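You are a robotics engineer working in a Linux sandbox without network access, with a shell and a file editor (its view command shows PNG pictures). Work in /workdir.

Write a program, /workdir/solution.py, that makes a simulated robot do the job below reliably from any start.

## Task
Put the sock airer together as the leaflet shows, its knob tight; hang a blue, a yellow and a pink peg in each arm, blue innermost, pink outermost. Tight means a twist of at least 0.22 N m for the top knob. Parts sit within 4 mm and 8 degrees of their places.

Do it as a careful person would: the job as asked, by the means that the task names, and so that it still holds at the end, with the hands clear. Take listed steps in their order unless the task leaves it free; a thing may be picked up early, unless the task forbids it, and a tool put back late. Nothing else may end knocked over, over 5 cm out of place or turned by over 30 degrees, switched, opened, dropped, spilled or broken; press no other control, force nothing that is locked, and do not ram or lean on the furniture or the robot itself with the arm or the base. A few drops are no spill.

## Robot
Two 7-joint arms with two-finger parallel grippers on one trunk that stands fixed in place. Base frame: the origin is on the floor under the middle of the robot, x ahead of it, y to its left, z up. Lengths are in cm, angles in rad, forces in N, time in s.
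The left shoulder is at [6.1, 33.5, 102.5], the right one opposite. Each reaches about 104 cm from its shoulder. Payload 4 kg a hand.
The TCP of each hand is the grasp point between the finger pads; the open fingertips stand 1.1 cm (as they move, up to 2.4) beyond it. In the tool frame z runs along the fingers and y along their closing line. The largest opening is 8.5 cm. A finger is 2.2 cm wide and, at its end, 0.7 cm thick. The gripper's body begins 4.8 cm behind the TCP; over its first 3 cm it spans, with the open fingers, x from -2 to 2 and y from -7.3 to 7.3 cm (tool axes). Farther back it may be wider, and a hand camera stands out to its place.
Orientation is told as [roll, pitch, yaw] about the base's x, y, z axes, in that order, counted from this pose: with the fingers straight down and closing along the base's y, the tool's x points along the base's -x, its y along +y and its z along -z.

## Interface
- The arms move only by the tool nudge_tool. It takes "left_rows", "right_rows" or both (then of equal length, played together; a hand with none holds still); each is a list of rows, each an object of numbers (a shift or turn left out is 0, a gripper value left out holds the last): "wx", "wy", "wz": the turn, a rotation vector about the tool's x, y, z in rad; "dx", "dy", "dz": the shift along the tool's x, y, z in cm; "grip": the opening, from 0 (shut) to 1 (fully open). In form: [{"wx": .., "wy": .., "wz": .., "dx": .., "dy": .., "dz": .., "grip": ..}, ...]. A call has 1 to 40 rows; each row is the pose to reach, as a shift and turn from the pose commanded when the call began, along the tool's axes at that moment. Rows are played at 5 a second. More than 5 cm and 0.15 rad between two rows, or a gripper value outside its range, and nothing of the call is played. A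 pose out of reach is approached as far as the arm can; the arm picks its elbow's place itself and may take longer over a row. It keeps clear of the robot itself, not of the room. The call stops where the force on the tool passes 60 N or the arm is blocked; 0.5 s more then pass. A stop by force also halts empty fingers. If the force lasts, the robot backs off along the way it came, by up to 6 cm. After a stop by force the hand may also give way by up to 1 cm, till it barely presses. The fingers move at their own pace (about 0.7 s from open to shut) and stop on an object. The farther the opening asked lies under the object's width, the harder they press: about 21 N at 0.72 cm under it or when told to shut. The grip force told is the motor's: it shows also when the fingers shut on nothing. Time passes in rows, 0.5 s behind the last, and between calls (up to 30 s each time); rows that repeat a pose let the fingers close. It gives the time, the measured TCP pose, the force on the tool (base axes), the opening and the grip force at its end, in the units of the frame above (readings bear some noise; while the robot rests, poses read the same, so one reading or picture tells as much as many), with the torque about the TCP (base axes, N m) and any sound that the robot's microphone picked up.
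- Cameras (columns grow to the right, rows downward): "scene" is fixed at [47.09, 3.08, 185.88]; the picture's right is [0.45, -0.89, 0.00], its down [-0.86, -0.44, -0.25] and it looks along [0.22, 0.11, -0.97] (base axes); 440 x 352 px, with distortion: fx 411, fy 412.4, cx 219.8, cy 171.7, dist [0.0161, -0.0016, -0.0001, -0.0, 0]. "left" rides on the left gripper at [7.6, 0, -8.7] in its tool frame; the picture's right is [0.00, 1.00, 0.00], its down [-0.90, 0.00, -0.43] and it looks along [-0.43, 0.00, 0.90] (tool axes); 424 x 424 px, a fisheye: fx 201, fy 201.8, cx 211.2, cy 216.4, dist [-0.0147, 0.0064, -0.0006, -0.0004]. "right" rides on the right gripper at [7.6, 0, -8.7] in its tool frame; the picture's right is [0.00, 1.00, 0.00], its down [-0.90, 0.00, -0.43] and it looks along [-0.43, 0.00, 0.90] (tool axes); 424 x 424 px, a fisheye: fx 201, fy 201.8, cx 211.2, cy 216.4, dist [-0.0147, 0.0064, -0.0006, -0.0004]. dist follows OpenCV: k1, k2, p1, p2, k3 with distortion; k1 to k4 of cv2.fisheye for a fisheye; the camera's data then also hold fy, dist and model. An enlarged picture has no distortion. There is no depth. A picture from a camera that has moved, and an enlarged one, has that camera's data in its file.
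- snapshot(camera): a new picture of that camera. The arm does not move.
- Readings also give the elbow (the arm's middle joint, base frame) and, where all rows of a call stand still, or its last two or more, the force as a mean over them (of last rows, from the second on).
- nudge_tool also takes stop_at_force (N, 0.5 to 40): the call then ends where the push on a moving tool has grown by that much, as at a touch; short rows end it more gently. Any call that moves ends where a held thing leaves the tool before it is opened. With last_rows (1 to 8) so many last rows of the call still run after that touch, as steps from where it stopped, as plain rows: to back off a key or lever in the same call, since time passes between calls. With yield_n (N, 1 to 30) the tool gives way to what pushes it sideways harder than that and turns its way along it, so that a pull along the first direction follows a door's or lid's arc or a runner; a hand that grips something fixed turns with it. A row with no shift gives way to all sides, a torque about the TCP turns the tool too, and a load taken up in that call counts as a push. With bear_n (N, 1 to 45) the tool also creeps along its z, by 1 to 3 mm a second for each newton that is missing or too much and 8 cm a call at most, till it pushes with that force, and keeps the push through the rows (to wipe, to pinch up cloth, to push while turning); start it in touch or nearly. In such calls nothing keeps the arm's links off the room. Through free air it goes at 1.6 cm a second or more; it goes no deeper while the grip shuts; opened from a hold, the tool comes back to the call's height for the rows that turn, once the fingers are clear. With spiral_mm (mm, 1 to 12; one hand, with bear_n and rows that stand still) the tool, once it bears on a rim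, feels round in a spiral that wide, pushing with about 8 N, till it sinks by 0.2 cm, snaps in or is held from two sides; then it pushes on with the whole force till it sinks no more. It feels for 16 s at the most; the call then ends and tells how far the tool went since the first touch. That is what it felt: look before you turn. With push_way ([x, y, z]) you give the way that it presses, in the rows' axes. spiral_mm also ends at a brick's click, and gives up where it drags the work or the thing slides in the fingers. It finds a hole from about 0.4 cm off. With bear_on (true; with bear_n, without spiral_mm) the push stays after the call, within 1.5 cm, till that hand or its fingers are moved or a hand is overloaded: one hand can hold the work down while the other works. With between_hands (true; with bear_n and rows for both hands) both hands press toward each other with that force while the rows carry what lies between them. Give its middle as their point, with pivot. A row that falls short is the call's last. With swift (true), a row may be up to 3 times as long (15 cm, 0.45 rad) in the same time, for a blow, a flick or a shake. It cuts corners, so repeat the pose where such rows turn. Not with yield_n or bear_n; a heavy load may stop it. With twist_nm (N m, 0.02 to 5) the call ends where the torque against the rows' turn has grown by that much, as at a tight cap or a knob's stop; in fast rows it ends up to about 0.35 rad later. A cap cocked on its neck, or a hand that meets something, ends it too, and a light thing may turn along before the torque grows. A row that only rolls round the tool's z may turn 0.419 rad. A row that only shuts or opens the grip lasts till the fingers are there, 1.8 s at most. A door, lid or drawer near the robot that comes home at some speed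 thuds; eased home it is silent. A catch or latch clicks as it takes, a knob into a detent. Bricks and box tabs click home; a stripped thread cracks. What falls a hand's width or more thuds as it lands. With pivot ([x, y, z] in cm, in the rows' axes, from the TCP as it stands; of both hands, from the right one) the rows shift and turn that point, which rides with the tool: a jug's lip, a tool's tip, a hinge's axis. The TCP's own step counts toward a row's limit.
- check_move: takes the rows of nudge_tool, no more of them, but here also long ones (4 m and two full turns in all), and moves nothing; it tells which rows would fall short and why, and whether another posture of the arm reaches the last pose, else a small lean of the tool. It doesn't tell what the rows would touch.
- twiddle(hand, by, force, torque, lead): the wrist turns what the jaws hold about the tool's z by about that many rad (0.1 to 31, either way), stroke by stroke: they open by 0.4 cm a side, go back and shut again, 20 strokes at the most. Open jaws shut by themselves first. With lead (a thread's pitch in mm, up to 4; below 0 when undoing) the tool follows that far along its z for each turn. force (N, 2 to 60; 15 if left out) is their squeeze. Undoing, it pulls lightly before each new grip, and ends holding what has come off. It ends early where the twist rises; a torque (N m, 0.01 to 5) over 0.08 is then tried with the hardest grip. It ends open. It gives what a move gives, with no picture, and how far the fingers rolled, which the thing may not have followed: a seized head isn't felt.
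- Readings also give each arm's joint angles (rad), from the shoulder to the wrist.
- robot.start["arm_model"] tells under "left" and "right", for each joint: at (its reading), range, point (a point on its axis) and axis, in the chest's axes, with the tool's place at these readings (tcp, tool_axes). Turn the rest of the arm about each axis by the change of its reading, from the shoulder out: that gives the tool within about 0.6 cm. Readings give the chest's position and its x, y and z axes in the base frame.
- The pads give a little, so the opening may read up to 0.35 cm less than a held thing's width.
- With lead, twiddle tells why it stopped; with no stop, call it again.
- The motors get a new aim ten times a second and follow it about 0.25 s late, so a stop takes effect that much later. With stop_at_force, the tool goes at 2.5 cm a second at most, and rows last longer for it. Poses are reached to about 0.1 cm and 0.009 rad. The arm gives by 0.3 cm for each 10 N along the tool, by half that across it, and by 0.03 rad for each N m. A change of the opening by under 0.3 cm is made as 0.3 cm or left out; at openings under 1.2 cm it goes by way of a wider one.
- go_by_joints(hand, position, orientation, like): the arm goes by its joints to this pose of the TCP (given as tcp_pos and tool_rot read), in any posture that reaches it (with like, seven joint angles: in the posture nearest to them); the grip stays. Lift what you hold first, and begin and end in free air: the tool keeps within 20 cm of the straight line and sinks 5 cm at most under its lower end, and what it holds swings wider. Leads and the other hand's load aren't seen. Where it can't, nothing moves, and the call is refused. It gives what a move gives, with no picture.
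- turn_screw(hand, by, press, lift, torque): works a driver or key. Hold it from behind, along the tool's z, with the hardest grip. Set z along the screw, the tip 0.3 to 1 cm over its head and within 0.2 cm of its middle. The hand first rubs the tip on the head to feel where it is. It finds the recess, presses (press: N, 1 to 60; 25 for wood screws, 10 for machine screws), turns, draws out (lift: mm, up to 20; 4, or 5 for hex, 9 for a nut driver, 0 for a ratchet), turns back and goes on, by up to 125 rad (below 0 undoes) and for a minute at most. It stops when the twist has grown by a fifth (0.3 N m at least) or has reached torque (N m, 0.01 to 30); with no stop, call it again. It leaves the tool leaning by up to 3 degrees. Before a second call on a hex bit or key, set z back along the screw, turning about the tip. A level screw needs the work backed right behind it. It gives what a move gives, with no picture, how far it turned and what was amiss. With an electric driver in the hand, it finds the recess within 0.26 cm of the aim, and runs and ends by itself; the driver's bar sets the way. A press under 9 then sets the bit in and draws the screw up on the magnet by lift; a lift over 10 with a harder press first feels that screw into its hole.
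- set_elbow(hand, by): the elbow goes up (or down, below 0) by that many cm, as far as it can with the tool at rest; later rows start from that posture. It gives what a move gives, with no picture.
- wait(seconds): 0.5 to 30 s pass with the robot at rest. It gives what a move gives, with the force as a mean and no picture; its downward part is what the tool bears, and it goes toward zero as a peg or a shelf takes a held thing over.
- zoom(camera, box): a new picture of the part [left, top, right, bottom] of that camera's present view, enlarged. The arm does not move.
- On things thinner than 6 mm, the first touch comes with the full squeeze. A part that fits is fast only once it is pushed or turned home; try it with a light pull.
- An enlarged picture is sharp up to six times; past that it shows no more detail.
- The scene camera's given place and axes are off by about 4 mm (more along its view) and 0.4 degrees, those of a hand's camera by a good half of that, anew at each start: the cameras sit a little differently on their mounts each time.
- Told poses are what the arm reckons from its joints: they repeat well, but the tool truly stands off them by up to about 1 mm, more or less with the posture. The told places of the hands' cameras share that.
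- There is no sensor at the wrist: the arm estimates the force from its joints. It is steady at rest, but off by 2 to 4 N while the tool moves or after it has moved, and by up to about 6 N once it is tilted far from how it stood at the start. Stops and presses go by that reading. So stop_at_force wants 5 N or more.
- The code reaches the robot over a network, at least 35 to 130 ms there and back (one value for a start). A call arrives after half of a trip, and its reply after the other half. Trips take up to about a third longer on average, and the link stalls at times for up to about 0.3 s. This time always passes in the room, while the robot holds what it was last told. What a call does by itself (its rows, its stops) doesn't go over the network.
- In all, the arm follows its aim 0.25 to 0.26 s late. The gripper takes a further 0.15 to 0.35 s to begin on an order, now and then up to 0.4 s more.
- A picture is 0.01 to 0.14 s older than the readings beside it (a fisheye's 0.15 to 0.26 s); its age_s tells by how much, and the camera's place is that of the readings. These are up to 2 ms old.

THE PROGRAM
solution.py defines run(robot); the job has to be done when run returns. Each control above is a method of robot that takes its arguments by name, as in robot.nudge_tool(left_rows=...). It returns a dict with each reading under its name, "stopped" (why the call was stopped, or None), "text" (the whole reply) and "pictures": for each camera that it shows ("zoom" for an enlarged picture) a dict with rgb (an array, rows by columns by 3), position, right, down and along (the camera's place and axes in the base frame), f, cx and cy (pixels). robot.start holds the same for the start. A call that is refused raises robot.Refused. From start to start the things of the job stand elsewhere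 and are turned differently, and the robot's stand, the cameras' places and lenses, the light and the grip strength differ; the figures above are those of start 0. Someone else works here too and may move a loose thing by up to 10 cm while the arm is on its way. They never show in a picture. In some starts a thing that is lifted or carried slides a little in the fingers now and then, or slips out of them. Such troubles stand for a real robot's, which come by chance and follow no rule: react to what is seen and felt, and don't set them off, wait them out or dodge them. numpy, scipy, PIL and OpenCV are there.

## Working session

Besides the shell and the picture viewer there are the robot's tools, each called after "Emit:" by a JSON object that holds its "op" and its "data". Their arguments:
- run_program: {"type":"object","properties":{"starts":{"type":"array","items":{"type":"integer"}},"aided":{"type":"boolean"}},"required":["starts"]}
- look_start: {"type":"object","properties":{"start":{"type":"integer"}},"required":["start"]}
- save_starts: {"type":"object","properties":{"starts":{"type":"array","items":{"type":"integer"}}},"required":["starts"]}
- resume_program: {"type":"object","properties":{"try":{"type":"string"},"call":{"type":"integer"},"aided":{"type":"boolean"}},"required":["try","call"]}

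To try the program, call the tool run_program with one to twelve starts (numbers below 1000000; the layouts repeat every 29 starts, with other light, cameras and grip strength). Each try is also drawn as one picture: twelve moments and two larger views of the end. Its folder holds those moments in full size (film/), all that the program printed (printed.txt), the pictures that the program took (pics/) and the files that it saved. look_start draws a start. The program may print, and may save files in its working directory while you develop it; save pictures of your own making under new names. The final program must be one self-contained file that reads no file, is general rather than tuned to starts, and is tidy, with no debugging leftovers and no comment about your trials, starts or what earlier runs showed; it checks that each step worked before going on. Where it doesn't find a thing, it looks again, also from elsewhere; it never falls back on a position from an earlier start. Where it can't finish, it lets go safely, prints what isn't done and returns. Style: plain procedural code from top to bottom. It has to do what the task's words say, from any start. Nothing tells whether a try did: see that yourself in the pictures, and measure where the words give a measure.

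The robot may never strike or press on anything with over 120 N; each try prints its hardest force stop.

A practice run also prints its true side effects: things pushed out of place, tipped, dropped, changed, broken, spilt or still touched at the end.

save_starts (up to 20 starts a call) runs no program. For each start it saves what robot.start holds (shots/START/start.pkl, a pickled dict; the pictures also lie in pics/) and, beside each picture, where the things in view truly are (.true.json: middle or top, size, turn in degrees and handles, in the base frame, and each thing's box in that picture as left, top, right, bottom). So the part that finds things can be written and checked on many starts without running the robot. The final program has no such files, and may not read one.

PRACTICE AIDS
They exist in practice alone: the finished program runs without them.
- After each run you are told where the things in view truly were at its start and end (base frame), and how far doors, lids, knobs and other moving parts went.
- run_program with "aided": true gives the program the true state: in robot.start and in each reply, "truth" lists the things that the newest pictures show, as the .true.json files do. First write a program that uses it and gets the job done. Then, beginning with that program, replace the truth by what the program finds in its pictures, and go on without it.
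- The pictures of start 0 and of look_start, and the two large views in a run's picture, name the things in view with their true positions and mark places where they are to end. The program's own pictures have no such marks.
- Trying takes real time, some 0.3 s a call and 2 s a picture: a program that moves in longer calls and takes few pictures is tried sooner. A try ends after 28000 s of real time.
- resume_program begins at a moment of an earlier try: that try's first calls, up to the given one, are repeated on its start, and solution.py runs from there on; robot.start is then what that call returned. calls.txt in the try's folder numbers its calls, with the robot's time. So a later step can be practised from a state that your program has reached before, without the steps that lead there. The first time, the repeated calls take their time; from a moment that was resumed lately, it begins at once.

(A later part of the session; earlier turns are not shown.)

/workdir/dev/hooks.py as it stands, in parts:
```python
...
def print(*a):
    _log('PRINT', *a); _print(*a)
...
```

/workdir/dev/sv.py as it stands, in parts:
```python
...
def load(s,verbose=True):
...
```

```bash
cd /workdir; dev/lg 021_start35 767 850 200; echo; grep -n "STEP.*pink" runs/021_start3/log.txt
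```

```text
 767 1245 v180 seated left q0.61 e2.3 pink peg#16 [48.83 70.11 89.18] y77.2 t0.4
 767 1245 rise 0.10
 767 1245 STEP 22 pink peg 3 real 2122 cpu 252
 767 1245 way pink peg left cost 0.6 g8 at [0. 0. 1.26] z [0. 0. -1.] y [0. 1. 0.] hold 0.2
 770 1252 v181 loose left q0.72 e3.4 pink peg#15 [6.47 75.18 75.9] y-40.0 t0.1 ERR [-0.03 -0.02 0.] y-0 t0
 770 1252 way pink peg left cost 0.6 g8 at [0. 0. 1.26] z [0. 0. -1.] y [0. 1. 0.] hold 0.2
 773 1254 v182 loose left q0.72 e3.3 pink peg#15 [6.48 75.18 75.9] y-40.0 t0.1 ERR [-0.02 -0.02 0.] y0 t0
 775 1259 press None left [0. 0.04 -0.02] F [0.9 -1.2 1.] 
 776 1259 v183 loose left q0.76 e4.0 pink peg#15 [6.5 75.19 75.9] y-40.0 t0.1 ERR [-0. -0.01 0.] y0 t0
 780 1263 v184 load left q0.63 e3.1 pink peg#15 [6.56 75.04 78.52] y-39.8 t0.7 ERR [0.06 -0.06 -0.18] y0 t1
 780 1263 way pink peg left cost 0.4 g0 at [-0.01 0.02 1.25] z [0. 0. -1.] y [0. 1. 0.] hold 0.2
 783 1273 v185 host left q0.61 e9.7 arm#19 [53.63 55.4 89.31] y-12.5 t0.1 ERR [0.03 0.1 0.01] y1 t-1
 784 1273 v186 load left q0.61 e2.9 pink peg#15 [54.47 51.58 95.01] y167.6 t0.3 ERR [-0.03 0.08 -0.09] y-0 t0
 788 1278 v187 load left q0.72 e4.1 pink peg#15 [58.56 54.38 94.75] y167.6 t0.1 ERR [-0.14 0.08 -0.35] y-0 t-1
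 792 1284 press None left [0.09 -0.01 4.84] F [2.8 -0.1 0.9] off seat [0.1 0.03 3.93]
 793 1284 v188 load left q0.60 e2.7 pink peg#15 [58.79 54.31 93.01] y167.5 t1.1 ERR [-0.11 0.01 -0.09] y-0 t1
 793 1284 moved in hand [0.04 -0. 0.04] [0. -1.52 0.01] op 1.4
 795 1292 press None left [0.02 0.05 1.27] F [4.1 -1.3 3.5] off seat [0.15 0.08 -0.39]
 797 1292 v189 load left q0.55 e1.4 pink peg#15 [57.73 54.61 88.74] y167.6 t24.6 ERR [-1.17 0.31 -0.16] y-0 t25
 797 1292 moved in hand [0.04 -0.01 0.07] [0.01 -6.65 0.] op 1.4
 798 1297 way pink peg left cost 0.5 g0 at [0.19 0.04 1.43] z [-0.14 0. -0.99] y [-0. 1. 0.] hold 0.3
 801 1301 v190 host left q0.06 e-6.2 arm#19 [52.91 55.07 89.3] y-12.1 t0.0
 801 1301 PRINT Trying again: the arm is not where it was put.
 802 1306 ! row 20 the held thing left the tool; the commanded pose is now the measured one None [21.2, 72.02, 98.04] F [1.9, -1.1, -0.2] M [0.26, 0.24, 0.09]
 802 1306 PRINT Trying again: the pink peg left the left hand.
 832 1313 survey s191 scene cpu 20 missing ['pink peg']
 834 1339 route left n [3, 30, 11] room 2.5 (2.5 2.5) strain [0.0, 0.0, inf] cpu 0.4
 842 1345 survey s192 left cpu 2 missing ['pink peg']
 842 1345 route left n [10, 16, 10] room 2.5 (2.5 2.5) strain [inf, 0.0, 0.0] cpu 0.4
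 849 1352 survey s193 left cpu 3 missing []
 849 1352 STEP 23 pink peg 3 real 2351 cpu 287
 849 1352 way pink peg left cost 0.7 g9 at [0. 0. 1.26] z [0. 0. -1.] y [-0. -1. -0.] hold 0.2

449: 729   1236 STEP 19 pink peg 4 real 2064 cpu 208
472: 761   1282 STEP 20 pink peg 3 real 2150 cpu 213
496: 792   1330 STEP 21 pink peg 2 real 2229 cpu 218
507: 832   1358 STEP 22 pink peg 2 real 2281 cpu 230
538: 876   1432 STEP 23 pink peg 1 real 2409 cpu 238
650:1061   1655 STEP 24 pink peg 1 real 2911 cpu 289
655:1094   1694 STEP 25 pink peg 1 real 2987 cpu 312
```

```bash
cd /workdir; dev/lg 021_start3 792 1030 170 | grep -v "^ [0-9]* [0-9]* way"
```

```text
 792 1330 v199 seated right q0.50 e1.2 pink peg#14 [48.02 -32.73 88.6] y134.5 t0.0
 792 1330 rise 0.00
 792 1330 STEP 21 pink peg 2 real 2229 cpu 218
 795 1337 v200 loose right q0.69 e3.4 pink peg#16 [28.89 -52.55 75.9] y-134.5 t0.0 ERR [0.09 0.05 -0.] y0 t0
 799 1344 press None left [0.01 -0.03 0.05] F [0. 0.6 0.7] 
 800 1344 v201 loose right q0.76 e4.3 pink peg#16 [28.87 -52.71 75.9] y-134.9 t0.1 ERR [0.07 -0.11 -0.] y0 t0
 803 1348 v202 load right q0.63 e3.5 pink peg#16 [28.84 -52.59 78.59] y-134.7 t0.5 ERR [0.04 0.01 -0.11] y0 t0
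 804 1352 ! row 10 the held thing left the tool; the commanded pose is now the measured one thud [48.34, -56.16, 99.54] F [-3.3, 1.1, -0.6] M [-0.2, -0.67, 0.18]
 804 1352 PRINT Trying again: the pink peg left the right hand.
 832 1358 survey s203 scene cpu 8 missing []
 832 1358 STEP 22 pink peg 2 real 2281 cpu 230
 836 1380 v204 loose right q0.68 e2.6 pink peg#15 [77.07 -5.84 75.9] y-133.3 t0.1 ERR [0.07 0.06 -0.] y-0 t0
 840 1386 press None left [-0.01 -0.01 0.02] F [-2. -0.3 2.9] 
 841 1386 v205 loose right q0.72 e3.2 pink peg#15 [77.06 -5.88 75.9] y-133.0 t0.1 ERR [0.06 0.02 -0.] y0 t0
 845 1390 v206 load right q0.65 e2.9 pink peg#15 [76.96 -5.91 78.3] y-132.8 t0.7 ERR [-0.04 -0.01 -0.4] y0 t1
 848 1399 v207 host right q0.71 e11.2 arm#20 [62.96 -48.19 89.31] y-46.4 t0.1 ERR [0.06 0.01 0.01] y-0 t0
 850 1399 v208 load right q0.62 e2.7 pink peg#15 [61.52 -51.87 94.83] y133.8 t0.1 ERR [0.02 0.03 -0.17] y-0 t0
 854 1404 v209 load right q0.64 e2.2 pink peg#15 [65.48 -50.9 94.57] y133.6 t26.9 ERR [-1.02 1.1 -0.43] y-0 t27
 854 1404 moved in hand [-0.05 -0. -0.] [0.05 4.73 0.01] op 1.39
 858 1410 press None left [0.09 -0.08 5.1] F [0.2 -0.7 6.1] off seat [0.1 -0.11 4.2]
 860 1410 v210 load right q0.56 e2.0 pink peg#15 [66.52 -51.94 93.27] y133.6 t4.1 ERR [0.02 0.06 -0.13] y-0 t0
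 860 1410 moved in hand [-0. 0.01 0.03] [0.02 -2. 0.01] op 1.39
 861 1414 press None left [0.22 -0.12 5.62] F [-2.7 0.4 5.2] off seat [0.33 -0.25 3.96]
 863 1414 v211 load right q0.57 e2.1 pink peg#15 [66.81 -52.14 92.88] y133.7 t0.1 ERR [0.01 -0.04 -0.22] y-0 t-3
 865 1419 press None left [0.4 -0.37 4.99] F [-5.1 3.1 4.4] off seat [0.9 -0.77 3.36]
 867 1419 v212 load right q0.57 e2.2 pink peg#15 [67.37 -52.62 92.49] y133.7 t3.3 ERR [0.07 -0.02 -0.11] y-0 t-2
 867 1419 moved in hand [0.01 -0. 0.03] [0.02 -2.22 0.] op 1.39
 870 1428 press None left [0.29 -0.32 0.48] F [-2.5 0.6 5.2] off seat [1.09 -1.23 -1.18]
 872 1428 v213 load right q0.53 e1.5 pink peg#15 [66.24 -51.63 89.4] y138.3 t65.5 ERR [-1.36 1.37 1.3] y4 t60
 875 1432 v214 host right q0.82 e12.1 arm#20 [62.94 -48.19 89.3] y-46.1 t0.0 ERR [0.04 0.01 -0.] y-0 t0
 876 1432 v215 seated right q0.66 e2.7 pink peg#15 [66.51 -52.02 89.18] y-44.7 t0.1 ERR [0.01 -0.12 0.08] y1 t-2
 876 1432 rise 0.08
 876 1432 STEP 23 pink peg 1 real 2409 cpu 238
 880 1441 v216 loose right q0.70 e5.0 pink peg#16 [53.69 -54.94 72.7] y121.4 t90.0 ERR [-0.01 -0.04 0.1] y0 t4
 884 1449 v217 loose right q0.55 e2.5 pink peg#16 [53.62 -54.96 72.68] y120.8 t88.0 ERR [-0.08 -0.06 0.08] y-0 t2
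 886 1454 press None left [-0.06 0.06 -0.] F [-1.6 -2. 2.5] 
 887 1454 v218 loose right q0.56 e2.2 pink peg#16 [53.73 -54.88 72.6] y120.9 t85.9 ERR [0.03 0.02 0.] y-0 t-0
 891 1458 v219 load right q0.55 e2.2 pink peg#16 [53.91 -54.82 74.46] y120.7 t85.1 ERR [0.21 0.18 -0.04] y1 t-1
 895 1468 v220 load right q0.59 e2.5 pink peg#16 [77.64 -14.7 92.87] y-121.1 t107.1 ERR [-0.06 0.2 -0.03] y-0 t0
 899 1477 v221 load left q0.77 e4.4 pink peg#16 [77.63 -14.93 92.97] y-119.7 t107.8 ERR [-0.07 -0.03 0.07] y1 t1
 899 1477 moved in hand [0.05 0.06 -0.16] [0.45 0.05 -0.82] op 2.29
 903 1484 press None left [-0.04 -0.03 0.08] F [0.7 2.9 -3.4] 
 904 1484 v222 load left q0.79 e4.8 pink peg#16 [77.63 -14.95 92.99] y-119.5 t108.0 ERR [-0.07 -0.05 0.09] y2 t1
 910 1497 v223 load left q0.65 e3.7 pink peg#16 [77.61 -15.03 92.9] y-121.4 t106.9 ERR [-0.09 -0.13 -0.] y-0 t-0
 913 1503 v224 load left q0.66 e3.9 pink peg#16 [69.44 -23.45 103.02] y41.8 t62.3 ERR [0.04 -0.05 -0.08] y-0 t-1
 917 1511 v225 load right q0.71 e4.8 pink peg#16 [69.45 -23.34 103.19] y41.3 t62.8 ERR [-0.05 0.06 0.09] y-1 t-0
 917 1511 moved in hand [0.01 -0.07 -0.18] [0.21 0.48 -0.05] op 1.77
 921 1518 press None left [0.04 0.05 0.04] F [-0.6 -0.7 1.6] 
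 922 1518 v226 load right q0.77 e6.3 pink peg#16 [69.49 -23.39 103.11] y41.2 t62.5 ERR [-0.01 0.01 0.01] y-1 t-0
 929 1530 v227 load right q0.53 e2.4 pink peg#16 [69.53 -23.45 103.09] y41.3 t62.4 ERR [0.03 0.05 -0.01] y-1 t0
 932 1536 v228 host right q0.66 e11.4 arm#17 [51.54 -48.11 89.3] y-135.9 t0.5 ERR [-0.06 -0.11 0.] y0 t0
 934 1536 v229 load right q0.67 e4.3 pink peg#16 [54.74 -47.63 97.58] y44.1 t5.0 ERR [0.34 0.27 0.18] y-1 t5
 937 1541 v230 load right q0.60 e3.5 pink peg#16 [47.81 -51.7 95.04] y44.0 t0.1 ERR [0.11 0. 0.04] y-1 t-1
 941 1548 press None left [-0.02 -0.02 4.53] F [-1.7 0.3 4.9] off seat [-0.11 0.02 3.64]
 943 1548 v231 load right q0.59 e2.5 pink peg#16 [47.95 -51.45 92.76] y44.4 t10.5 ERR [0.25 0.25 0.06] y-1 t9
 943 1548 moved in hand [-0.06 0.01 0.58] [-0. -10.58 -0.03] op 0.87
 947 1556 v232 host right q0.55 e9.3 arm#17 [51.6 -48.08 89.3] y-136.6 t0.3 ERR [-0. -0.08 0.] y-1 t0
 949 1556 v233 load right q0.59 e3.3 pink peg#16 [56.34 -46.89 94.98] y44.2 t12.1 ERR [0.24 0.21 0.08] y-1 t0
 953 1561 v234 load right q0.62 e3.8 pink peg#16 [47.82 -51.65 95.16] y43.3 t11.5 ERR [0.22 0.25 0.06] y-1 t-1
 957 1568 press None left [0.07 -0.03 4.96] F [-0.9 -1.4 3.6] off seat [-0.01 0.08 4.01]
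 959 1568 v235 load right q0.60 e2.7 pink peg#16 [47.78 -51.61 93.13] y43.4 t0.3 ERR [0.18 0.29 0.03] y-1 t-13
 960 1571 press None left [0.05 0.08 5.35] F [-0.7 -1.1 5.5] off seat [0.02 0.15 3.71]
 962 1571 v236 load right q0.58 e2.2 pink peg#16 [47.55 -51.8 92.56] y43.0 t50.6 ERR [-0.05 0. -0.24] y-1 t38
 964 1574 press None left [-0.1 -0.08 4.99] F [0.6 -0.5 7.6] off seat [-0.17 0.01 3.29]
 966 1574 v237 load right q0.48 e2.0 pink peg#16 [48. -51.3 92.01] y43.8 t36.3 ERR [0.6 0.6 -0.39] y-0 t25
 968 1578 press None left [-0.13 -0.14 4.89] F [-0.3 0.8 12.7] off seat [-0.39 -0.01 3.16]
 970 1578 v238 load right q0.59 e2.7 pink peg#16 [47.85 -51.37 92.95] y43.0 t21.0 ERR [0.55 0.63 0.65] y-1 t11
 973 1583 press None left [-0.12 -0.29 4.8] F [-0.4 -0.5 11.] off seat [-0.41 -0.58 3.05]
 975 1583 v239 load right q0.54 e2.4 pink peg#16 [47.21 -52.38 92.6] y44.6 t28.1 ERR [0.01 0.02 0.4] y-0 t18
 978 1588 press None left [-0.13 -0.13 4.71] F [-0.5 -0.7 10.2] off seat [-0.56 -0.52 2.91]
 980 1588 v240 load right q0.56 e2.9 pink peg#16 [47.41 -52.09 92.54] y44.1 t25.2 ERR [0.31 0.31 0.54] y-1 t14
 983 1592 press None left [-0.26 -0.21 4.81] F [-1.7 0. 10.] off seat [-1.2 -1.09 2.81]
 985 1592 v241 load right q0.58 e3.1 pink peg#16 [47.12 -52.31 92.65] y44.0 t19.7 ERR [0.42 0.49 0.75] y-1 t15
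 985 1592 moved in hand [0.2 0. 0.01] [-0. -1.98 -0.] op 0.87
 989 1602 v242 host right q0.59 e12.5 arm#17 [51.48 -48.12 89.31] y-136.7 t0.3 ERR [-0.02 -0.02 0.01] y-1 t0
 991 1602 v243 load right q0.61 e3.7 pink peg#16 [56.62 -46.54 95.23] y43.5 t10.5 ERR [0.32 0.36 0.03] y-1 t-6
 991 1602 moved in hand [-0.19 -0.01 -0.] [-0.01 1.61 0.01] op 0.87
 995 1608 v244 load right q0.70 e4.7 pink peg#16 [47.65 -51.68 95.1] y42.9 t12.1 ERR [0.35 0.32 0.] y-0 t-2
 999 1614 press None left [-0. 0.05 4.82] F [-2. -0.4 6.2] off seat [0.02 -0.07 4.]
1001 1614 v245 load right q0.66 e3.2 pink peg#16 [47.73 -51.74 93.05] y43.1 t0.2 ERR [0.33 0.36 -0.05] y-1 t-14
1002 1618 press None left [0.04 -0.04 4.76] F [-2.5 0.5 8.5] off seat [0.03 -0.14 3.13]
1004 1618 v246 load right q0.62 e2.9 pink peg#16 [48.53 -51.04 92.55] y43.0 t38.3 ERR [1.03 1.06 0.25] y-1 t25
1006 1621 press None left [-0.08 -0.07 4.77] F [-1.6 -0.4 10.2] off seat [-0.19 -0.33 3.1]
1008 1621 v247 load right q0.60 e2.9 pink peg#16 [48.06 -51.47 92.89] y43.4 t20.9 ERR [0.76 0.73 0.69] y-1 t10
1011 1626 press None left [-0.21 -0.19 4.66] F [1.4 0. 9.3] off seat [-0.37 -0.3 2.97]
1013 1626 v248 load right q0.62 e3.5 pink peg#16 [47.94 -51.51 92.32] y41.6 t39.5 ERR [0.74 0.79 0.22] y-2 t27
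1016 1630 press None left [0.02 -0.25 4.61] F [-1.9 0.6 8.8] off seat [-0.17 -0.77 2.83]
1018 1630 v249 load right q0.56 e2.7 pink peg#16 [47.62 -52.27 92.46] y44.1 t25.9 ERR [0.42 0.33 0.46] y0 t13
1018 1630 moved in hand [-0.07 0.01 -0.08] [0. -2.1 -0.02] op 0.87
1021 1635 press None left [-0.22 -0.15 4.62] F [-1. -0.9 11.7] off seat [-0.54 -0.84 2.81]
1023 1635 v250 load right q0.56 e2.8 pink peg#16 [47.43 -52.29 92.29] y43.6 t26.2 ERR [0.43 0.41 0.49] y-0 t11
1023 1635 moved in hand [-0.2 -0. -0.14] [0.01 -2.2 -0.01] op 0.87
1026 1640 press None left [-0.15 -0.17 5.05] F [-2. 0. 10.1] off seat [-1.22 -1.51 3.02]
1028 1640 v251 load right q0.53 e2.5 pink peg#16 [47.35 -52.35 92.47] y43.5 t18.4 ERR [0.55 0.65 0.67] y-1 t11
1028 1640 moved in hand [-0.22 -0.01 -0.12] [-0.01 -1.48 0.03] op 0.87
1030 1644 way pink peg right cost 1.2 g0 at [-2.38 -0.05 -3.67] z [0.82 0.01 -0.58] y [-0.01 1. -0.] hold 1.4
```

```bash
cd /workdir; for s in 46 23 48; do n=$(grep -E "off seat.* -0\.(8|78|74) *\]" runs/021_start$s/log.txt | awk '{print $1}'); echo == $s $n; awk -v a=$((n-26)) -v b=$((n+6)) '$1>=a && $1<=b' runs/021_start$s/log.txt | grep -E "host|!|off seat" | sed -E 's/nudge_tool (left|right) stopped in row ([0-9]+).*None/row \2/; s/ +/ /g; s/press None left//' | cut -c1-150; done
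```

```text
== 46 684
 659 1245 ! row 8 [56.51, 29.08, 97.32] F [-3.5, 3.5, 1.2] M [-0.38, -0.37, 0.13]
 659 1245  [-0.01 0.05 4.88] F [-3.5 3.5 1.2] off seat [-0.02 0.06 4.01]
 662 1250 ! row 16 [56.58, 29.19, 95.8] F [-1.8, 1.0, 2.8] M [-0.05, -0.07, -0.01]
 662 1250  [0.07 0.11 4.16] F [-1.8 1. 2.8] off seat [0.06 0.17 2.5 ]
 666 1254 ! row 8 [56.48, 29.37, 95.64] F [-0.5, -0.1, 2.4] M [-0.09, -0.06, 0.05]
 666 1254  [0.02 0.04 3.95] F [-0.5 -0.1 2.4] off seat [-0.04 0.37 2.29]
 671 1260 ! row 8 [56.75, 29.47, 95.6] F [-0.3, 0.8, 2.7] M [-0.15, 0.0, -0.02]
 671 1260  [0.03 0.12 3.97] F [-0.3 0.8 2.7] off seat [0.16 0.49 2.23]
 675 1264 ! row 8 [56.49, 29.24, 95.58] F [-2.4, 1.1, 2.8] M [-0.24, -0.17, -0.08]
 675 1264  [ 0. -0.01 3.94] F [-2.4 1.1 2.8] off seat [-0.06 0.35 2.16]
 679 1269 ! row 9 [56.7, 29.32, 95.53] F [-0.3, 0.9, 3.6] M [-0.14, 0.11, -0.04]
 679 1269  [-0.03 0.1 4.04] F [-0.3 0.9 3.6] off seat [0.08 0.44 2.13]
 684 1277  [-0.05 -0.08 1.11] F [-1.7 2.4 6.7] off seat [-0.23 0.66 -0.8 ]
 689 1282 v190 host left q0.81 e13.5 arm#20 [59.89 25.1 89.3 ] y130.2 t0.0 ERR [-0.01 0. 0. ] y0 t0
== 23 867
 842 1479 ! row 8 [60.96, 26.25, 97.53] F [-0.6, -0.7, 0.0] M [0.37, -0.27, -0.21]
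 842 1479  [-0.03 0.07 5.07] F [-0.6 -0.7 0. ] off seat [-0.08 0.05 4.24]
 845 1483 ! row 10 [61.07, 26.3, 97.28] F [-1.4, -0.8, 4.4] M [-0.06, -0.12, -0.14]
 845 1483  [0.11 0.05 5.59] F [-1.4 -0.8 4.4] off seat [0.03 0.16 3.93]
 849 1488 ! row 15 [61.21, 26.29, 95.91] F [-2.6, -1.3, 1.8] M [-0.33, -0.31, -0.2]
 849 1488  [ 0.18 -0.24 4.25] F [-2.6 -1.3 1.8] off seat [0.18 0.1 2.55]
 853 1493 ! row 9 [61.34, 26.44, 95.78] F [-0.2, -1.3, 5.8] M [-0.24, -0.26, 0.21]
 853 1493  [-0.05 0.12 4.09] F [-0.2 -1.3 5.8] off seat [0.27 0.26 2.42]
 858 1498 ! row 9 [60.98, 26.38, 95.72] F [-3.5, -2.3, 4.7] M [0.01, -0.45, -0.09]
 858 1498  [-0.01 0. 4.14] F [-3.5 -2.3 4.7] off seat [-0.01 0.23 2.35]
 862 1503 ! row 10 [61.17, 26.35, 95.65] F [-1.7, -1.0, 5.1] M [0.1, -0.35, -0.17]
 862 1503  [-0.01 0.11 4.21] F [-1.7 -1. 5.1] off seat [0.13 0.27 2.28]
 867 1511  [-0.02 0.14 1.07] F [-2.7 -2.6 5.9] off seat [ 0.03 0.85 -0.78]
 872 1516 v202 host left q0.78 e13.3 arm#18 [61.85 21.6 89.3 ] y100.1 t0.0 ERR [-0.05 0.3 0. ] y0 t0
== 48 677
 657 1210 ! row 9 [31.91, 50.78, 97.23] F [-1.3, -2.6, 1.4] M [0.2, 0.21, -0.15]
 657 1210  [-0.06 -0.01 4.7 ] F [-1.3 -2.6 1.4] off seat [-0.07 0.05 3.88]
 659 1213 ! row 9 [31.93, 50.82, 96.6] F [0.5, -0.8, 5.1] M [0.03, 0.27, -0.2]
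 659 1213  [0.02 0.04 4.9 ] F [ 0.5 -0.8 5.1] off seat [-0.04 0.08 3.24]
 662 1217 ! row 11 [31.82, 50.8, 95.67] F [-1.0, -0.7, 5.3] M [-0.1, -0.07, -0.04]
 662 1217  [0.09 0.03 3.9 ] F [-1. -0.7 5.3] off seat [-0.15 0.05 2.26]
 665 1220 ! row 7 [31.72, 51.01, 95.63] F [-1.1, -0.5, 5.4] M [-0.09, 0.12, -0.08]
 665 1220  [-0.06 0.04 3.98] F [-1.1 -0.5 5.4] off seat [-0.3 0.2 2.23]
 669 1224 ! row 7 [31.77, 50.6, 95.57] F [-2.2, -0.7, 6.8] M [-0.09, 0.06, -0.11]
 669 1224  [-0.03 -0.07 3.94] F [-2.2 -0.7 6.8] off seat [-0.27 -0.13 2.17]
 673 1228 ! row 7 [31.84, 50.8, 95.46] F [-2.0, -0.2, 7.2] M [-0.14, 0.26, -0.12]
 673 1228  [-0.05 -0.01 3.95] F [-2. -0.2 7.2] off seat [-0.27 0. 2.06]
 677 1235 ! row 21 [31.32, 50.72, 92.66] F [-0.7, -0.9, 7.2] M [-0.14, -0.13, -0.28]
 677 1235  [-0.04 0.04 1.15] F [-0.7 -0.9 7.2] off seat [-0.69 -0.06 -0.74]
 681 1239 v196 host left q0.82 e14.6 arm#18 [36.81 51.93 89.3 ] y-165.7 t0.1 ERR [-0.19 -0.07 0. ] y0 t0
```

```bash
cd /workdir; grep -n "STEP.*pink" runs/021_start57/log.txt | head -6;  dev/lg 021_start57 1035 1170 150 | grep -v "^ *[0-9]* [0-9]* way" | grep -v "load" | head -70
```

```text
464: 906   1533 STEP 22 pink peg 4 real 2382 cpu 291
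490: 938   1579 STEP 23 pink peg 3 real 2463 cpu 297
514: 971   1626 STEP 24 pink peg 2 real 2550 cpu 302
535:1001   1674 STEP 25 pink peg 1 real 2641 cpu 307
604:1119   1820 STEP 26 pink peg 1 real 3012 cpu 345
611:1157   1875 STEP 27 pink peg 1 real 3110 cpu 372
1035 1734 press None left [0.69 -0.08 3.02] F [-5.6 0.2 8.3] off seat [1.13 -0.42 1.38]
1040 1741 press None left [0.86 -0.18 1.98] F [-6.3 0.3 10.6] off seat [2.08 -0.72 0.33]
1046 1749 v237 host left q0.67 e7.0 arm#18 [74.83 14.09 89.3] y-0.7 t0.0 ERR [-1.57 -0.01 -0.] y0 t0
1051 1753 moved in hand [-0.17 0. -0.09] [-0. -3.16 -0.01] op 1.41
1055 1761 press None left [-0.01 -0.02 3.78] F [-1.3 -1. 6.6] off seat [-0.08 0.03 2.91]
1057 1766 press None left [0.45 -0.03 3.3] F [-4.3 -0.7 8.6] off seat [0.45 -0.03 1.7]
1058 1766 moved in hand [0.04 -0. 0.08] [0. 5.29 -0.] op 1.41
1062 1773 v242 host left q0.69 e7.3 arm#18 [74.02 14.09 89.3] y-0.7 t0.0 ERR [-2.38 -0.01 -0.] y0 t0
1071 1785 press None left [0. -0.05 4.54] F [-1.8 -0.9 6.2] off seat [-0.02 -0.13 3.65]
1074 1790 press None left [0.36 -0.07 4.29] F [-4.1 1.2 8.3] off seat [0.43 -0.2 2.69]
1077 1795 press None left [0.58 0.03 3.23] F [-6. 0.5 6.2] off seat [1.19 -0.18 1.52]
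1078 1795 moved in hand [-0.2 -0. -0.13] [0. -3.48 0.] op 1.41
1081 1801 press None left [0.58 -0.18 2.13] F [-5.9 -0.4 8.5] off seat [1.57 -0.48 0.47]
1086 1806 press None left [0.54 -0.14 1.99] F [-7.2 -0.2 7.7] off seat [2.22 -0.56 0.15]
1088 1806 moved in hand [-0.05 -0. 0.01] [0. 1.88 0.] op 1.41
1091 1811 v250 host left q0.19 e-3.2 arm#18 [73.74 14.02 89.3] y-2.3 t0.0 ERR [-2.86 0.12 -0.] y-0 t0
1091 1811 PRINT Trying again: the arm is not where it was put.
1119 1820 survey s251 scene cpu 23 missing []
1119 1820 STEP 26 pink peg 1 real 3012 cpu 345
1123 1854 v252 host left q0.62 e7.9 arm#18 [74.28 13.94 89.3] y-2.1 t0.0 ERR [-2.32 0.04 -0.] y-0 t0
1126 1863 press None left [0.56 -0.05 3.95] F [-0.3 0. 4.1] 
1127 1865 TAMP 2.01
1127 1865 PRINT Trying again: the pink peg is not in its place.
1157 1875 survey s253 scene cpu 24 missing []
1157 1875 STEP 27 pink peg 1 real 3110 cpu 372
1163 1913 v254 host left q0.68 e8.9 arm#18 [74.27 13.92 89.3] y-2.2 t0.0 ERR [-2.33 0.02 -0.] y-0 t0
1168 1924 press None left [0.48 -0.04 4.04] F [-2.4 -0.6 4.4] 
1169 1925 TAMP 2.10
1169 1925 PRINT Trying again: the pink peg is not in its place.
```

```bash
cd /workdir; dev/lg 021_start44 55 75 260; echo; dev/lg 021_start4 60 78 260 | grep -v "loose\|way"; echo; grep -B3 -A1 -E "REFUSED|did not get where" runs/021_start23/log.txt | sed -E 's/ +/ /g' | cut -c1-250 | head -40
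```

```text
 60 113 v4 loose left q0.83 e23.2 foot#2 [76.26 23.19 74.61] y-46.1 t0.0 ERR [0.06 -0.01 0.01] y-1 t0
 60 113 way foot left cost 0.8 g19 at [-0.48 0. 4.91] z [0.26 0. -0.97] y [-0. -1. -0.] hold 0.0
 63 116 v5 loose left q0.87 e23.8 foot#2 [76.26 23.18 74.61] y-45.0 t0.0 ERR [0.06 -0.02 0.01] y-0 t0
 67 124 press None left [-0.02 0.01 0.05] F [-0.8 1.5 2.] 
 68 124 v6 loose left q0.59 e10.3 foot#2 [76.3 23.21 74.61] y-45.0 t0.0 ERR [0.1 0.01 0.01] y-0 t0
 71 128 v7 load left q0.84 e22.3 foot#2 [76.07 23.2 74.64] y-45.1 t0.2 ERR [0.07 0. 0.04] y-0 t0
 72 132 SHORT left [66.45 22.79 77.58] [67.25 22.71 78.77] angle 0.02 [-0.27 1.04 -0.65 1.26 0.39 0.89 1.06] [59.38 0.87 0.72 1.46] clock: 132.0 left_tcp_pos: [67.25, 22.71, 78.77] left_tool_rot: [-0.019, 0.267, 1.766] left_force: [7.9, 0.7, 1.4] left_mean for
 72 132 PRINT Trying again: the left hand did not get where it was sent.

 67 127 press None left [-0.02 0.02 0.01] F [-0.9 2.2 0.2] 
 71 131 v7 load left q0.88 e24.8 foot#2 [71.77 9.81 74.62] y-2.0 t0.1 ERR [0.07 0.01 0.02] y-0 t0
 73 137 SHORT left [60.85 13.25 76.91] [61.14 13.03 78.23] angle 0.02 [0.15 0.83 -0.32 1.64 0.52 0.48 -0.44] [50.71 0.43 0.42 -0.03] clock: 136.9 left_tcp_pos: [61.14, 13.03, 78.23] left_tool_rot: [0.002, 0.272, 2.805] left_force: [-2.3, -1.1, 16.4] left_mean 
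 73 137 PRINT Trying again: the left hand did not get where it was sent.
 74 142 SHORT left [70.59 40.42 98.] [70.8 40.12 96.78] angle 0.04 [-0.32 0.61 -0.36 1.42 0.37 0.71 -0.25] [55.84 0.67 0.62 -0.01] clock: 141.8 left_tcp_pos: [70.8, 40.12, 96.78] left_tool_rot: [-0.023, 0.459, -3.058] left_force: [0.8, 2.0, -16.0] left_wrist_t
 74 142 route left n [18, 3, 16] room 2.5 (2.5 2.5) strain [0.0, 0.0, 0.0] cpu 0.1
 76 147 ! go_by_joints left None None [67.35, 40.13, 111.96] F [-1.0, 1.8, -14.8] M [-0.36, 0.27, -0.02]

 537 1084 SHORT right [54.14 8.1 99.41] [58. -3.93 96.4 ] angle 0.44 [ 3.06 -1.06 1.63 1.27 1.18 1.56 -0.6 ] [60.24 1.12 0.9 -0.05] clock: 1083.9 left_tcp_pos: [12.44, 61.78, 106.18] left_tool_rot: [0.007, -0.005, -1.794] left_force: [-3.2, -0.3, -2.
 537 1084 route right n [17, 31, 14] room 2.3 (2.5 2.3) strain [0.1, 0.3, 0.3] cpu 0.1
 538 1085 SHORT right [ 55.98 -4.67 112. ] [57.71 -4.21 99.42] angle 0.01 [ 3.06 -0.99 1.66 1.24 1.11 1.57 -0.57] [60.93 1.18 0.92 -0.05] clock: 1084.8 left_tcp_pos: [12.44, 61.77, 106.2] left_tool_rot: [0.007, -0.003, -1.794] left_force: [-3.4, -0.2
 539 1085 REFUSED go_by_joints the robot refused: it found no way there; nothing moved
 539 1085 PRINT Trying again: the robot refused: it found no way there; nothing moved.
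--
 568 1102 SHORT right [54.04 8.01 99.41] [60.13 -1.4 98.87] angle 0.10 [ 3.06 -1.04 1.58 1.35 1.34 1.49 -1.06] [58.55 0.92 0.79 0.38] clock: 1102.0 left_tcp_pos: [12.43, 61.8, 106.2] left_tool_rot: [0.007, -0.003, -1.794] left_force: [-2.8, 0.2, -0.8
 568 1102 route right n [15, 17, 14] room 2.3 (2.5 2.3) strain [0.0, 0.3, 0.3] cpu 0.1
 569 1103 SHORT right [ 57.87 -2.11 112. ] [ 57.96 -2.26 108.05] angle 0.01 [ 3.06 -0.87 1.58 1.23 1.17 1.57 -0.97] [61.21 1.15 0.91 0.38] clock: 1103.3 left_tcp_pos: [12.46, 61.79, 106.2] left_tool_rot: [0.007, -0.003, -1.794] left_force: [-2.8, -0.
 570 1103 REFUSED go_by_joints the robot refused: it found no way there; nothing moved
 570 1103 PRINT Trying again: the robot refused: it found no way there; nothing moved.
--
 601 1126 SHORT right [54.04 8.01 99.41] [59.95 -1.22 98.75] angle 0.10 [ 3.06 -1. 1.64 1.36 1.29 1.42 -1.07] [58.24 0.91 0.78 0.39] clock: 1125.5 left_tcp_pos: [23.86, 56.45, 106.48] left_tool_rot: [-0.004, 0.003, -2.227] left_force: [-0.8, -0.2, -1
 601 1126 route right n [16, 16, 15] room 2.3 (2.5 2.3) strain [0.0, 0.3, 0.3] cpu 0.0
 602 1127 SHORT right [ 57.66 -1.97 112. ] [ 57.86 -2.1 108.42] angle 0.01 [ 3.06 -0.89 1.54 1.23 1.2 1.59 -0.99] [61.12 1.15 0.91 0.39] clock: 1126.7 left_tcp_pos: [23.87, 56.43, 106.48] left_tool_rot: [-0.004, 0.003, -2.227] left_force: [-0.9, -0.3
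 603 1127 REFUSED go_by_joints the robot refused: it found no way there; nothing moved
 603 1127 PRINT Trying again: the robot refused: it found no way there; nothing moved.
--
 608 1145 ! go_by_joints right None None [73.92, -8.29, 111.96] F [3.5, -2.4, 2.0] M [-0.07, 0.21, 0.29]
 610 1149 ! nudge_tool right stopped in row 9 (right hand): the force on the tool passed its limit at 79 N (the readings are from after the stop); the commanded pose is now the measured one None [74.97, -10.86, 88.37] F [1.5, -2.8, 4.7] M [0.5, 0.28,
 610 1149 SHORT right [74. -8.27 76.09] [ 74.97 -10.86 88.37] angle 0.21 [ 1.1 1.25 0.74 1.66 1.93 0.7 -1.73] [50.92 1.23 -0.5 0.12] clock: 1148.9 left_tcp_pos: [12.43, 61.77, 106.57] left_tool_rot: [-0.004, 0.003, -1.793] left_force: [-0.3, -1.1, -0
 610 1149 PRINT Trying again: the right hand did not get where it was sent.
 612 1152 route right n [20, 56, 10] room -1.2 (-1.2 2.5) strain [0.2, 1.0, 0.0] cpu 0.5
```

```bash
cd /workdir; cat > dev/j.py <<'E'
import sys,pickle,numpy as np
sys.path.insert(0,'/workdir/dev')
np.set_printoptions(precision=2,suppress=True,linewidth=200)
for r in sys.argv[1:]:
    z=pickle.load(open(f'/workdir/runs/{r}/z.pkl','rb'))
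    for c,s in z['states']:
        R=pickle.loads(s)['reading']
        print(c,*[f"{np.array(R[h+'_joint angles'])} el{np.round(R[h+'_elbow'])}" for h in ('left','right')])
E
python dev/j.py 021_start23 | head -14; python - <<'E'
import pickle,numpy as np
s=pickle.load(open('/workdir/shots/0/start.pkl','rb'))
for h in ('left','right'):
    m=s['arm_model'][h]
    print(h,{k:v for k,v in m.items() if k!='joints'} if isinstance(m,dict) else '')
    for j in m['joints']: print(j)
E
```

```text
54 [-0.93 -0.04  0.39  1.83  0.02  1.34 -0.01] el[  5.  32. 144.] [-0.01  0.38 -0.28  1.75  0.21  0.54 -0.17] el[ 21. -34. 142.]
54 [-0.93 -0.04  0.39  1.83  0.02  1.34 -0.01] el[  5.  32. 144.] [-0.01  0.38 -0.28  1.75  0.21  0.54 -0.17] el[ 21. -34. 142.]
81 [ 0.48  0.62  0.1   1.46  0.12  0.84 -0.67] el[ 28.  22. 137.] [-0.58 -0.03  0.06  1.83  0.01  1.34  0.01] el[  5. -33. 144.]
112 [-0.64 -0.06  0.67  1.84  0.04  1.34 -0.04] el[  4.  32. 144.] [ 0.84  0.81  0.04  1.09  0.37  0.86 -0.83] el[ 27. -11. 132.]
142 [ 0.26  0.67  0.26  1.3  -0.73  1.16 -1.52] el[ 32.  27. 135.] [-0.3  -0.03  0.33  1.82  0.02  1.35 -0.  ] el[  5. -33. 145.]
225 [-0.99 -0.04  0.34  1.83  0.01  1.35 -0.02] el[  5.  32. 145.] [ 0.58  1.05  0.34  0.54 -0.82  1.46 -1.76] el[ 37. -13. 123.]
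254 [-0.99 -0.04  0.34  1.83  0.01  1.35 -0.02] el[  5.  32. 145.] [ 0.96  0.92  0.5   0.76 -0.25  1.32 -0.45] el[ 26.  -6. 128.]
303 [-0.82 -0.04  0.51  1.83  0.02  1.34 -0.02] el[  5.  32. 145.] [0.87 0.88 0.27 0.94 0.07 0.87 2.54] el[ 27.  -8. 129.]
387 [ 0.27  0.79 -0.13  0.91  0.09  1.46  0.21] el[ 35.  26. 132.] [ 0.7  -0.17  1.19  1.85  0.15  1.36 -0.17] el[  2. -38. 144.]
420 [ 0.08  0.72 -0.31  1.08  0.21  1.36  1.06] el[ 34.  31. 134.] [ 0.7  -0.16  1.19  1.85  0.15  1.36 -0.17] el[  2. -38. 144.]
455 [ 0.34  0.9  -0.25  0.7   0.2   1.56  0.91] el[ 37.  23. 129.] [ 0.7  -0.16  1.19  1.85  0.15  1.36 -0.17] el[  2. -38. 144.]
521 [ 0.35  0.78  0.06  0.94  0.06  1.25 -0.51] el[ 34.  23. 132.] [ 0.69 -0.16  1.19  1.85  0.15  1.36 -0.16] el[  2. -38. 144.]
567 [-0.78 -0.04  0.56  1.84  0.02  1.34 -0.01] el[  4.  32. 144.] [ 2.67 -0.96  1.64  1.59  1.32  1.17 -0.87] el[ 37. -47. 127.]
600 [-0.57 -0.04  0.34  1.84  0.02  1.34 -0.01] el[  4.  33. 144.] [ 2.67 -1.02  1.56  1.6   1.4   1.24 -0.9 ] el[ 38. -48. 125.]
left {'at': [0.15725, 0.26145, 0.54943, 1.61199, -0.14015, 1.30778, -2.72778], 'range': [[-3.05433, 3.05433], [-2.19911, 2.19911], [-3.05433, 3.05433], [0.03491, 2.53073], [-3.05433, 3.05433], [-2.04204, 2.04204], [-3.05433, 3.05433]], 'point': [[6.0, 33.0, -12.84], [6.08, 33.53, 0.0], [11.56, 33.31, 20.32], [17.16, 31.87, 40.56], [35.82, 39.37, 35.05], [45.19, 43.47, 32.3], [45.2, 43.45, 15.55]], 'axis': [[0.0, 0.0, -1.0], [0.1566, 0.9877, 0.0], [0.2553, -0.0405, 0.966], [-0.3647, 0.9213, 0.135], [0.8842, 0.3881, -0.26], [-0.4019, 0.9157, 0.0001], [0.0, 0.0001, -1.0]], 'slides': [False, False, False, False, False, False, False], 'tcp': [45.2, 43.46, 1.35], 'tool_axes': [[-1.0, 0.0002, 0.0], [0.0002, 1.0, 0.0001], [0.0, 0.0001, -1.0]]}Traceback (most recent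 call last):
  File "<stdin>", line 6, in <module>
KeyError: 'joints'
```

```bash
cd /workdir; for s in 3 56 35 40 57 31 46 48 42; do echo == $s; grep -E "SHORT|REFUSED|go_by|passed its" runs/021_start$s/log.txt | tail -n +3 | sed -E 's/ +/ /g; s/clock.*//; s/F \[.*//; s/\[ /[/g' | cut -c1-170 | head -14; done
```

```text
== 3
 291 556 SHORT right [57.29 -42.38 97.51] [57.27 -42.42 97.59] angle 0.53 [0.42 1.27 2.01 1.36 -1.34 2.05 -3.06] [58.08 1.25 0.95 -2.33] 
 292 556 SHORT right [57.27 -42.42 112. ] [57.12 -42.57 98.6 ] angle 0.01 [0.41 1.24 2.01 1.35 -1.33 2.06 -3.06] [58.22 1.27 0.95 -2.34] 
 293 572 ! go_by_joints right None None [57.25, -42.38, 112.06] 
 565 1070 SHORT right [64.16 -49.5 99.28] [60.51 -49.69 101. ] angle 0.10 [0.13 1.11 1.71 0.92 1.88 -2.05 -3.06] [66.34 1.6 1. 0.5 ] 
 566 1071 SHORT right [59.73 -49.79 112. ] [60.43 -49.63 101.55] angle 0.01 [0.13 1.1 1.71 0.92 1.89 -2.05 -3.06] [66.24 1.59 1. 0.49] 
 567 1071 REFUSED go_by_joints the robot refused: it found no way there; nothing moved
 600 1093 SHORT right [64.14 -49.5 99.4 ] [60.63 -49.58 106.03] angle 0.01 [0.17 1.05 1.81 0.91 1.88 -2.05 -3.06] [66.37 1.59 1. 0.51] 
 601 1094 SHORT right [60.63 -49.58 112. ] [60.4 -49.62 106.9 ] angle 0.01 [0.17 1.03 1.81 0.91 1.88 -2.06 -3.06] [66.47 1.6 1. 0.51] 
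 602 1094 REFUSED go_by_joints the robot refused: it found no way there; nothing moved
 637 1118 SHORT right [64.15 -49.52 99.45] [61.89 -49.52 103.41] angle 0.01 [0.17 1.12 1.85 0.93 1.8 -2.05 -3.06] [66.22 1.55 1. 0.52] 
 638 1119 SHORT right [61.9 -49.51 112. ] [61.74 -49.54 104.36] angle 0.01 [0.17 1.1 1.86 0.92 1.8 -2.05 -3.06] [66.23 1.55 1. 0.52] 
 639 1119 REFUSED go_by_joints the robot refused: it found no way there; nothing moved
 642 1124 SHORT right [82.26 -33.46 76.51] [61.53 -49.54 105.21] angle 1.70 [0.17 1.08 1.83 0.91 1.83 -2.05 -3.06] [66.45 1.57 1. 0.51] 
 643 1125 SHORT right [61.53 -49.54 112. ] [61.29 -49.57 106.05] angle 0.01 [0.17 1.06 1.83 0.9 1.84 -2.06 -3.06] [66.53 1.58 1. 0.5 ] 
== 56
 360 656 SHORT right [54.84 -44.03 97.53] [54.75 -44.1 99.94] angle 0.49 [0.41 1.21 2.02 1.4 -1.25 2.05 -3.06] [57.2 1.28 0.96 -2.29] 
 361 657 SHORT right [54.72 -44.09 112. ] [54.55 -44.16 100.88] angle 0.00 [0.41 1.19 2.02 1.38 -1.24 2.06 -3.06] [57.52 1.3 0.96 -2.29] 
 362 657 REFUSED go_by_joints the robot refused: it found no way there; nothing moved
 363 658 SHORT right [4.09 -62.43 106.5 ] [54.27 -44.66 100.85] angle 2.58 [0.4 1.19 2.02 1.4 -1.24 2.05 -3.06] [57.21 1.29 0.96 -2.29] 
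 364 659 SHORT right [54.27 -44.66 112. ] [54.11 -44.66 101.99] angle 0.01 [0.41 1.17 2.03 1.38 -1.23 2.06 -3.05] [57.46 1.31 0.97 -2.3 ] 
 365 670 ! go_by_joints right None None [4.11, -62.42, 111.99] 
 411 779 SHORT right [54.85 -44.07 97.2 ] [54.7 -44.13 97.23] angle 0.46 [0.41 1.28 2.04 1.46 -1.31 2.05 -3.06] [55.78 1.2 0.93 -2.26] 
 412 780 SHORT right [54.59 -44.14 112. ] [54.61 -44.24 98.36] angle 0.00 [0.41 1.25 2.05 1.44 -1.29 2.06 -3.06] [56.22 1.23 0.94 -2.26] 
 413 795 ! go_by_joints right None None [54.9, -44.1, 112.01] 
 473 895 SHORT right [59.52 -44.97 99.29] [21.77 -61.91 101.87] angle 3.10 [-0.24 1.16 2.3 1.88 2.26 -2.05 -3.06] [44.46 1.19 0.93 1.31] 
 474 896 SHORT right [21.77 -61.92 112. ] [21.58 -61.89 102.83] angle 0.01 [-0.24 1.14 2.31 1.86 2.28 -2.06 -3.06] [45.04 1.22 0.94 1.3 ] 
 475 896 REFUSED go_by_joints the robot refused: it found no way there; nothing moved
 713 1218 SHORT right [61.31 -46.35 99.28] [62.23 -43.75 106.09] angle 0.16 [0.27 1.04 1.78 0.89 1.89 -2.05 -3.06] [66.82 1.62 1. 0.5 ] 
 714 1219 SHORT right [62.23 -43.75 112. ] [62.01 -43.73 106.98] angle 0.01 [0.27 1.03 1.78 0.88 1.9 -2.06 -3.06] [66.87 1.63 1. 0.49] 
== 35
 442 658 SHORT left [45.7 56.96 97.47] [45.72 56.83 99.99] angle 0.40 [-1.14 1.26 -2.05 1.47 1.27 2.05 3.06] [54.06 1.23 0.94 -2.2 ] 
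 443 659 SHORT left [45.7 56.86 112. ] [45.58 56.61 101.09] angle 0.01 [-1.14 1.24 -2.05 1.46 1.25 2.06 3.06] [54.41 1.26 0.95 -2.22] 
 444 674 ! go_by_joints left None None [45.68, 57.01, 112.04] 
 461 761 SHORT left [45.72 56.96 97.16] [45.66 56.74 97.19] angle 0.37 [-1.14 1.33 -2.06 1.53 1.32 2.05 3.06] [52.53 1.15 0.91 -2.18] 
 462 762 SHORT left [45.63 56.75 112. ] [45.61 56.65 98.44] angle 0.00 [-1.13 1.31 -2.06 1.51 1.3 2.06 3.06] [53.03 1.18 0.93 -2.18] 
 463 777 ! go_by_joints left None None [45.73, 56.99, 111.94] 
 865 1390 SHORT left [65.32 20.74 76.09] [65.47 20.71 80.51] angle 0.04 [0.92 1.34 0.31 1.77 1.77 1.22 -1.58] [47.64 1.5 -0.33 -0.65] 
 867 1397 ! go_by_joints left None None [65.34, 20.77, 112.0] 
 869 1401 ! nudge_tool left stopped in row 9 (left hand): the force on the tool passed its limit at 96 N (the readings are from after the stop); the commanded pose is now
 869 1401 SHORT left [65.32 20.74 76.09] [65.23 20.68 80.79] angle 0.01 [1.38 1.69 1. 1.77 1.28 0.53 -1.54] [47.99 1.56 -0.33 -0.67] 
== 40
 358 674 SHORT left [61.11 12.41 97.56] [61.05 12.51 97.67] angle 0.77 [-0.04 1.32 -1.98 1. 1.57 2.05 3.06] [64.34 1.4 0.98 -2.57] 
 359 675 SHORT left [60.98 12.57 112. ] [60.96 12.41 98.62] angle 0.00 [-0.03 1.3 -1.98 0.98 1.56 2.06 3.07] [64.69 1.42 0.99 -2.57] 
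 360 689 ! go_by_joints left None None [60.94, 12.51, 112.03] 
 377 778 SHORT left [61.07 12.38 97.23] [60.82 12.43 97.29] angle 0.76 [-0.04 1.33 -1.99 1.03 1.57 2.05 3.06] [63.9 1.37 0.98 -2.56] 
 378 779 SHORT left [60.79 12.44 112. ] [60.75 12.42 98.37] angle 0.01 [-0.04 1.31 -1.99 1.01 1.56 2.05 3.06] [64.13 1.39 0.98 -2.57] 
 379 793 ! go_by_joints left None None [60.89, 12.46, 112.0] 
== 57
== 31
 290 576 SHORT left [60.67 12.42 97.56] [60.62 12.44 97.65] angle 0.76 [-0.04 1.32 -1.98 1.02 1.56 2.05 3.06] [63.95 1.38 0.98 -2.56] 
 291 577 SHORT left [60.6 12.42 112. ] [60.44 12.42 98.56] angle 0.00 [-0.04 1.3 -1.97 1.01 1.55 2.05 3.06] [64.23 1.41 0.99 -2.56] 
 292 592 ! go_by_joints left None None [60.69, 12.41, 112.05] 
 309 681 SHORT left [60.66 12.37 97.18] [60.64 12.51 97.28] angle 0.76 [-0.05 1.32 -1.98 1.03 1.56 2.05 3.06] [63.85 1.38 0.98 -2.56] 
 310 682 SHORT left [60.64 12.51 112. ] [60.45 12.51 98.44] angle 0.00 [-0.04 1.3 -1.98 1.01 1.55 2.06 3.06] [64.22 1.41 0.99 -2.56] 
 311 696 ! go_by_joints left None None [60.68, 12.39, 112.0] 
== 46
== 48
 289 539 SHORT left [44.78 53.92 97.5 ] [44.7 53.91 97.59] angle 0.31 [-1.12 1.32 -2.08 1.6 1.27 2.05 3.06] [50.83 1.14 0.91 -2.11] 
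 290 540 SHORT left [44.64 54.01 112. ] [44.7 53.76 98.51] angle 0.00 [-1.11 1.31 -2.09 1.58 1.26 2.06 3.06] [51.3 1.16 0.92 -2.11] 
 291 554 ! go_by_joints left None None [44.74, 53.88, 112.01] 
 308 643 SHORT left [44.79 53.93 97.17] [44.81 53.87 97.25] angle 0.31 [-1.11 1.33 -2.07 1.6 1.28 2.05 3.06] [50.81 1.13 0.9 -2.12] 
 309 644 SHORT left [44.83 53.87 112. ] [44.74 53.75 98.26] angle 0.00 [-1.11 1.3 -2.08 1.59 1.26 2.06 3.06] [51.22 1.16 0.92 -2.12] 
 310 658 ! go_by_joints left None None [44.79, 53.95, 112.04] 
== 42
 322 628 SHORT left [62.01 17.27 97.43] [61.97 17.3 97.5 ] angle 0.76 [-0.14 1.32 -1.97 1.03 1.54 2.04 3.06] [63.7 1.38 0.98 -2.55] 
 323 629 SHORT left [62. 17.4 112. ] [61.84 17.28 98.52] angle 0.00 [-0.13 1.3 -1.97 1.02 1.53 2.05 3.06] [64.03 1.4 0.99 -2.55] 
 324 644 ! go_by_joints left None None [61.97, 17.28, 111.99] 
 341 732 SHORT left [61.98 17.3 97.08] [61.86 17.55 97.21] angle 0.75 [-0.14 1.33 -1.99 1.04 1.55 2.05 3.06] [63.64 1.38 0.98 -2.54] 
 342 733 SHORT left [61.94 17.61 112. ] [61.73 17.48 98.18] angle 0.00 [-0.14 1.31 -1.99 1.02 1.54 2.06 3.06] [63.91 1.4 0.99 -2.54] 
 343 747 ! go_by_joints left None None [62.01, 17.29, 112.05] 
 758 1390 SHORT left [68.42 45.48 98. ] [68.94 45.6 99.64] angle 0.04 [-0.17 0.5 0.06 1.5 -0.07 0.62 0.07] [54.09 0.62 0.58 0. ] 
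 759 1391 SHORT left [68.94 45.6 112. ] [68.81 45.65 110.24] angle 0.04 [-0.17 0.45 0.07 1.21 -0.06 1. 0.05] [60.71 1. 0.84 0.01] 
 760 1392 ! go_by_joints left None None [65.16, 44.82, 112.05] 
```

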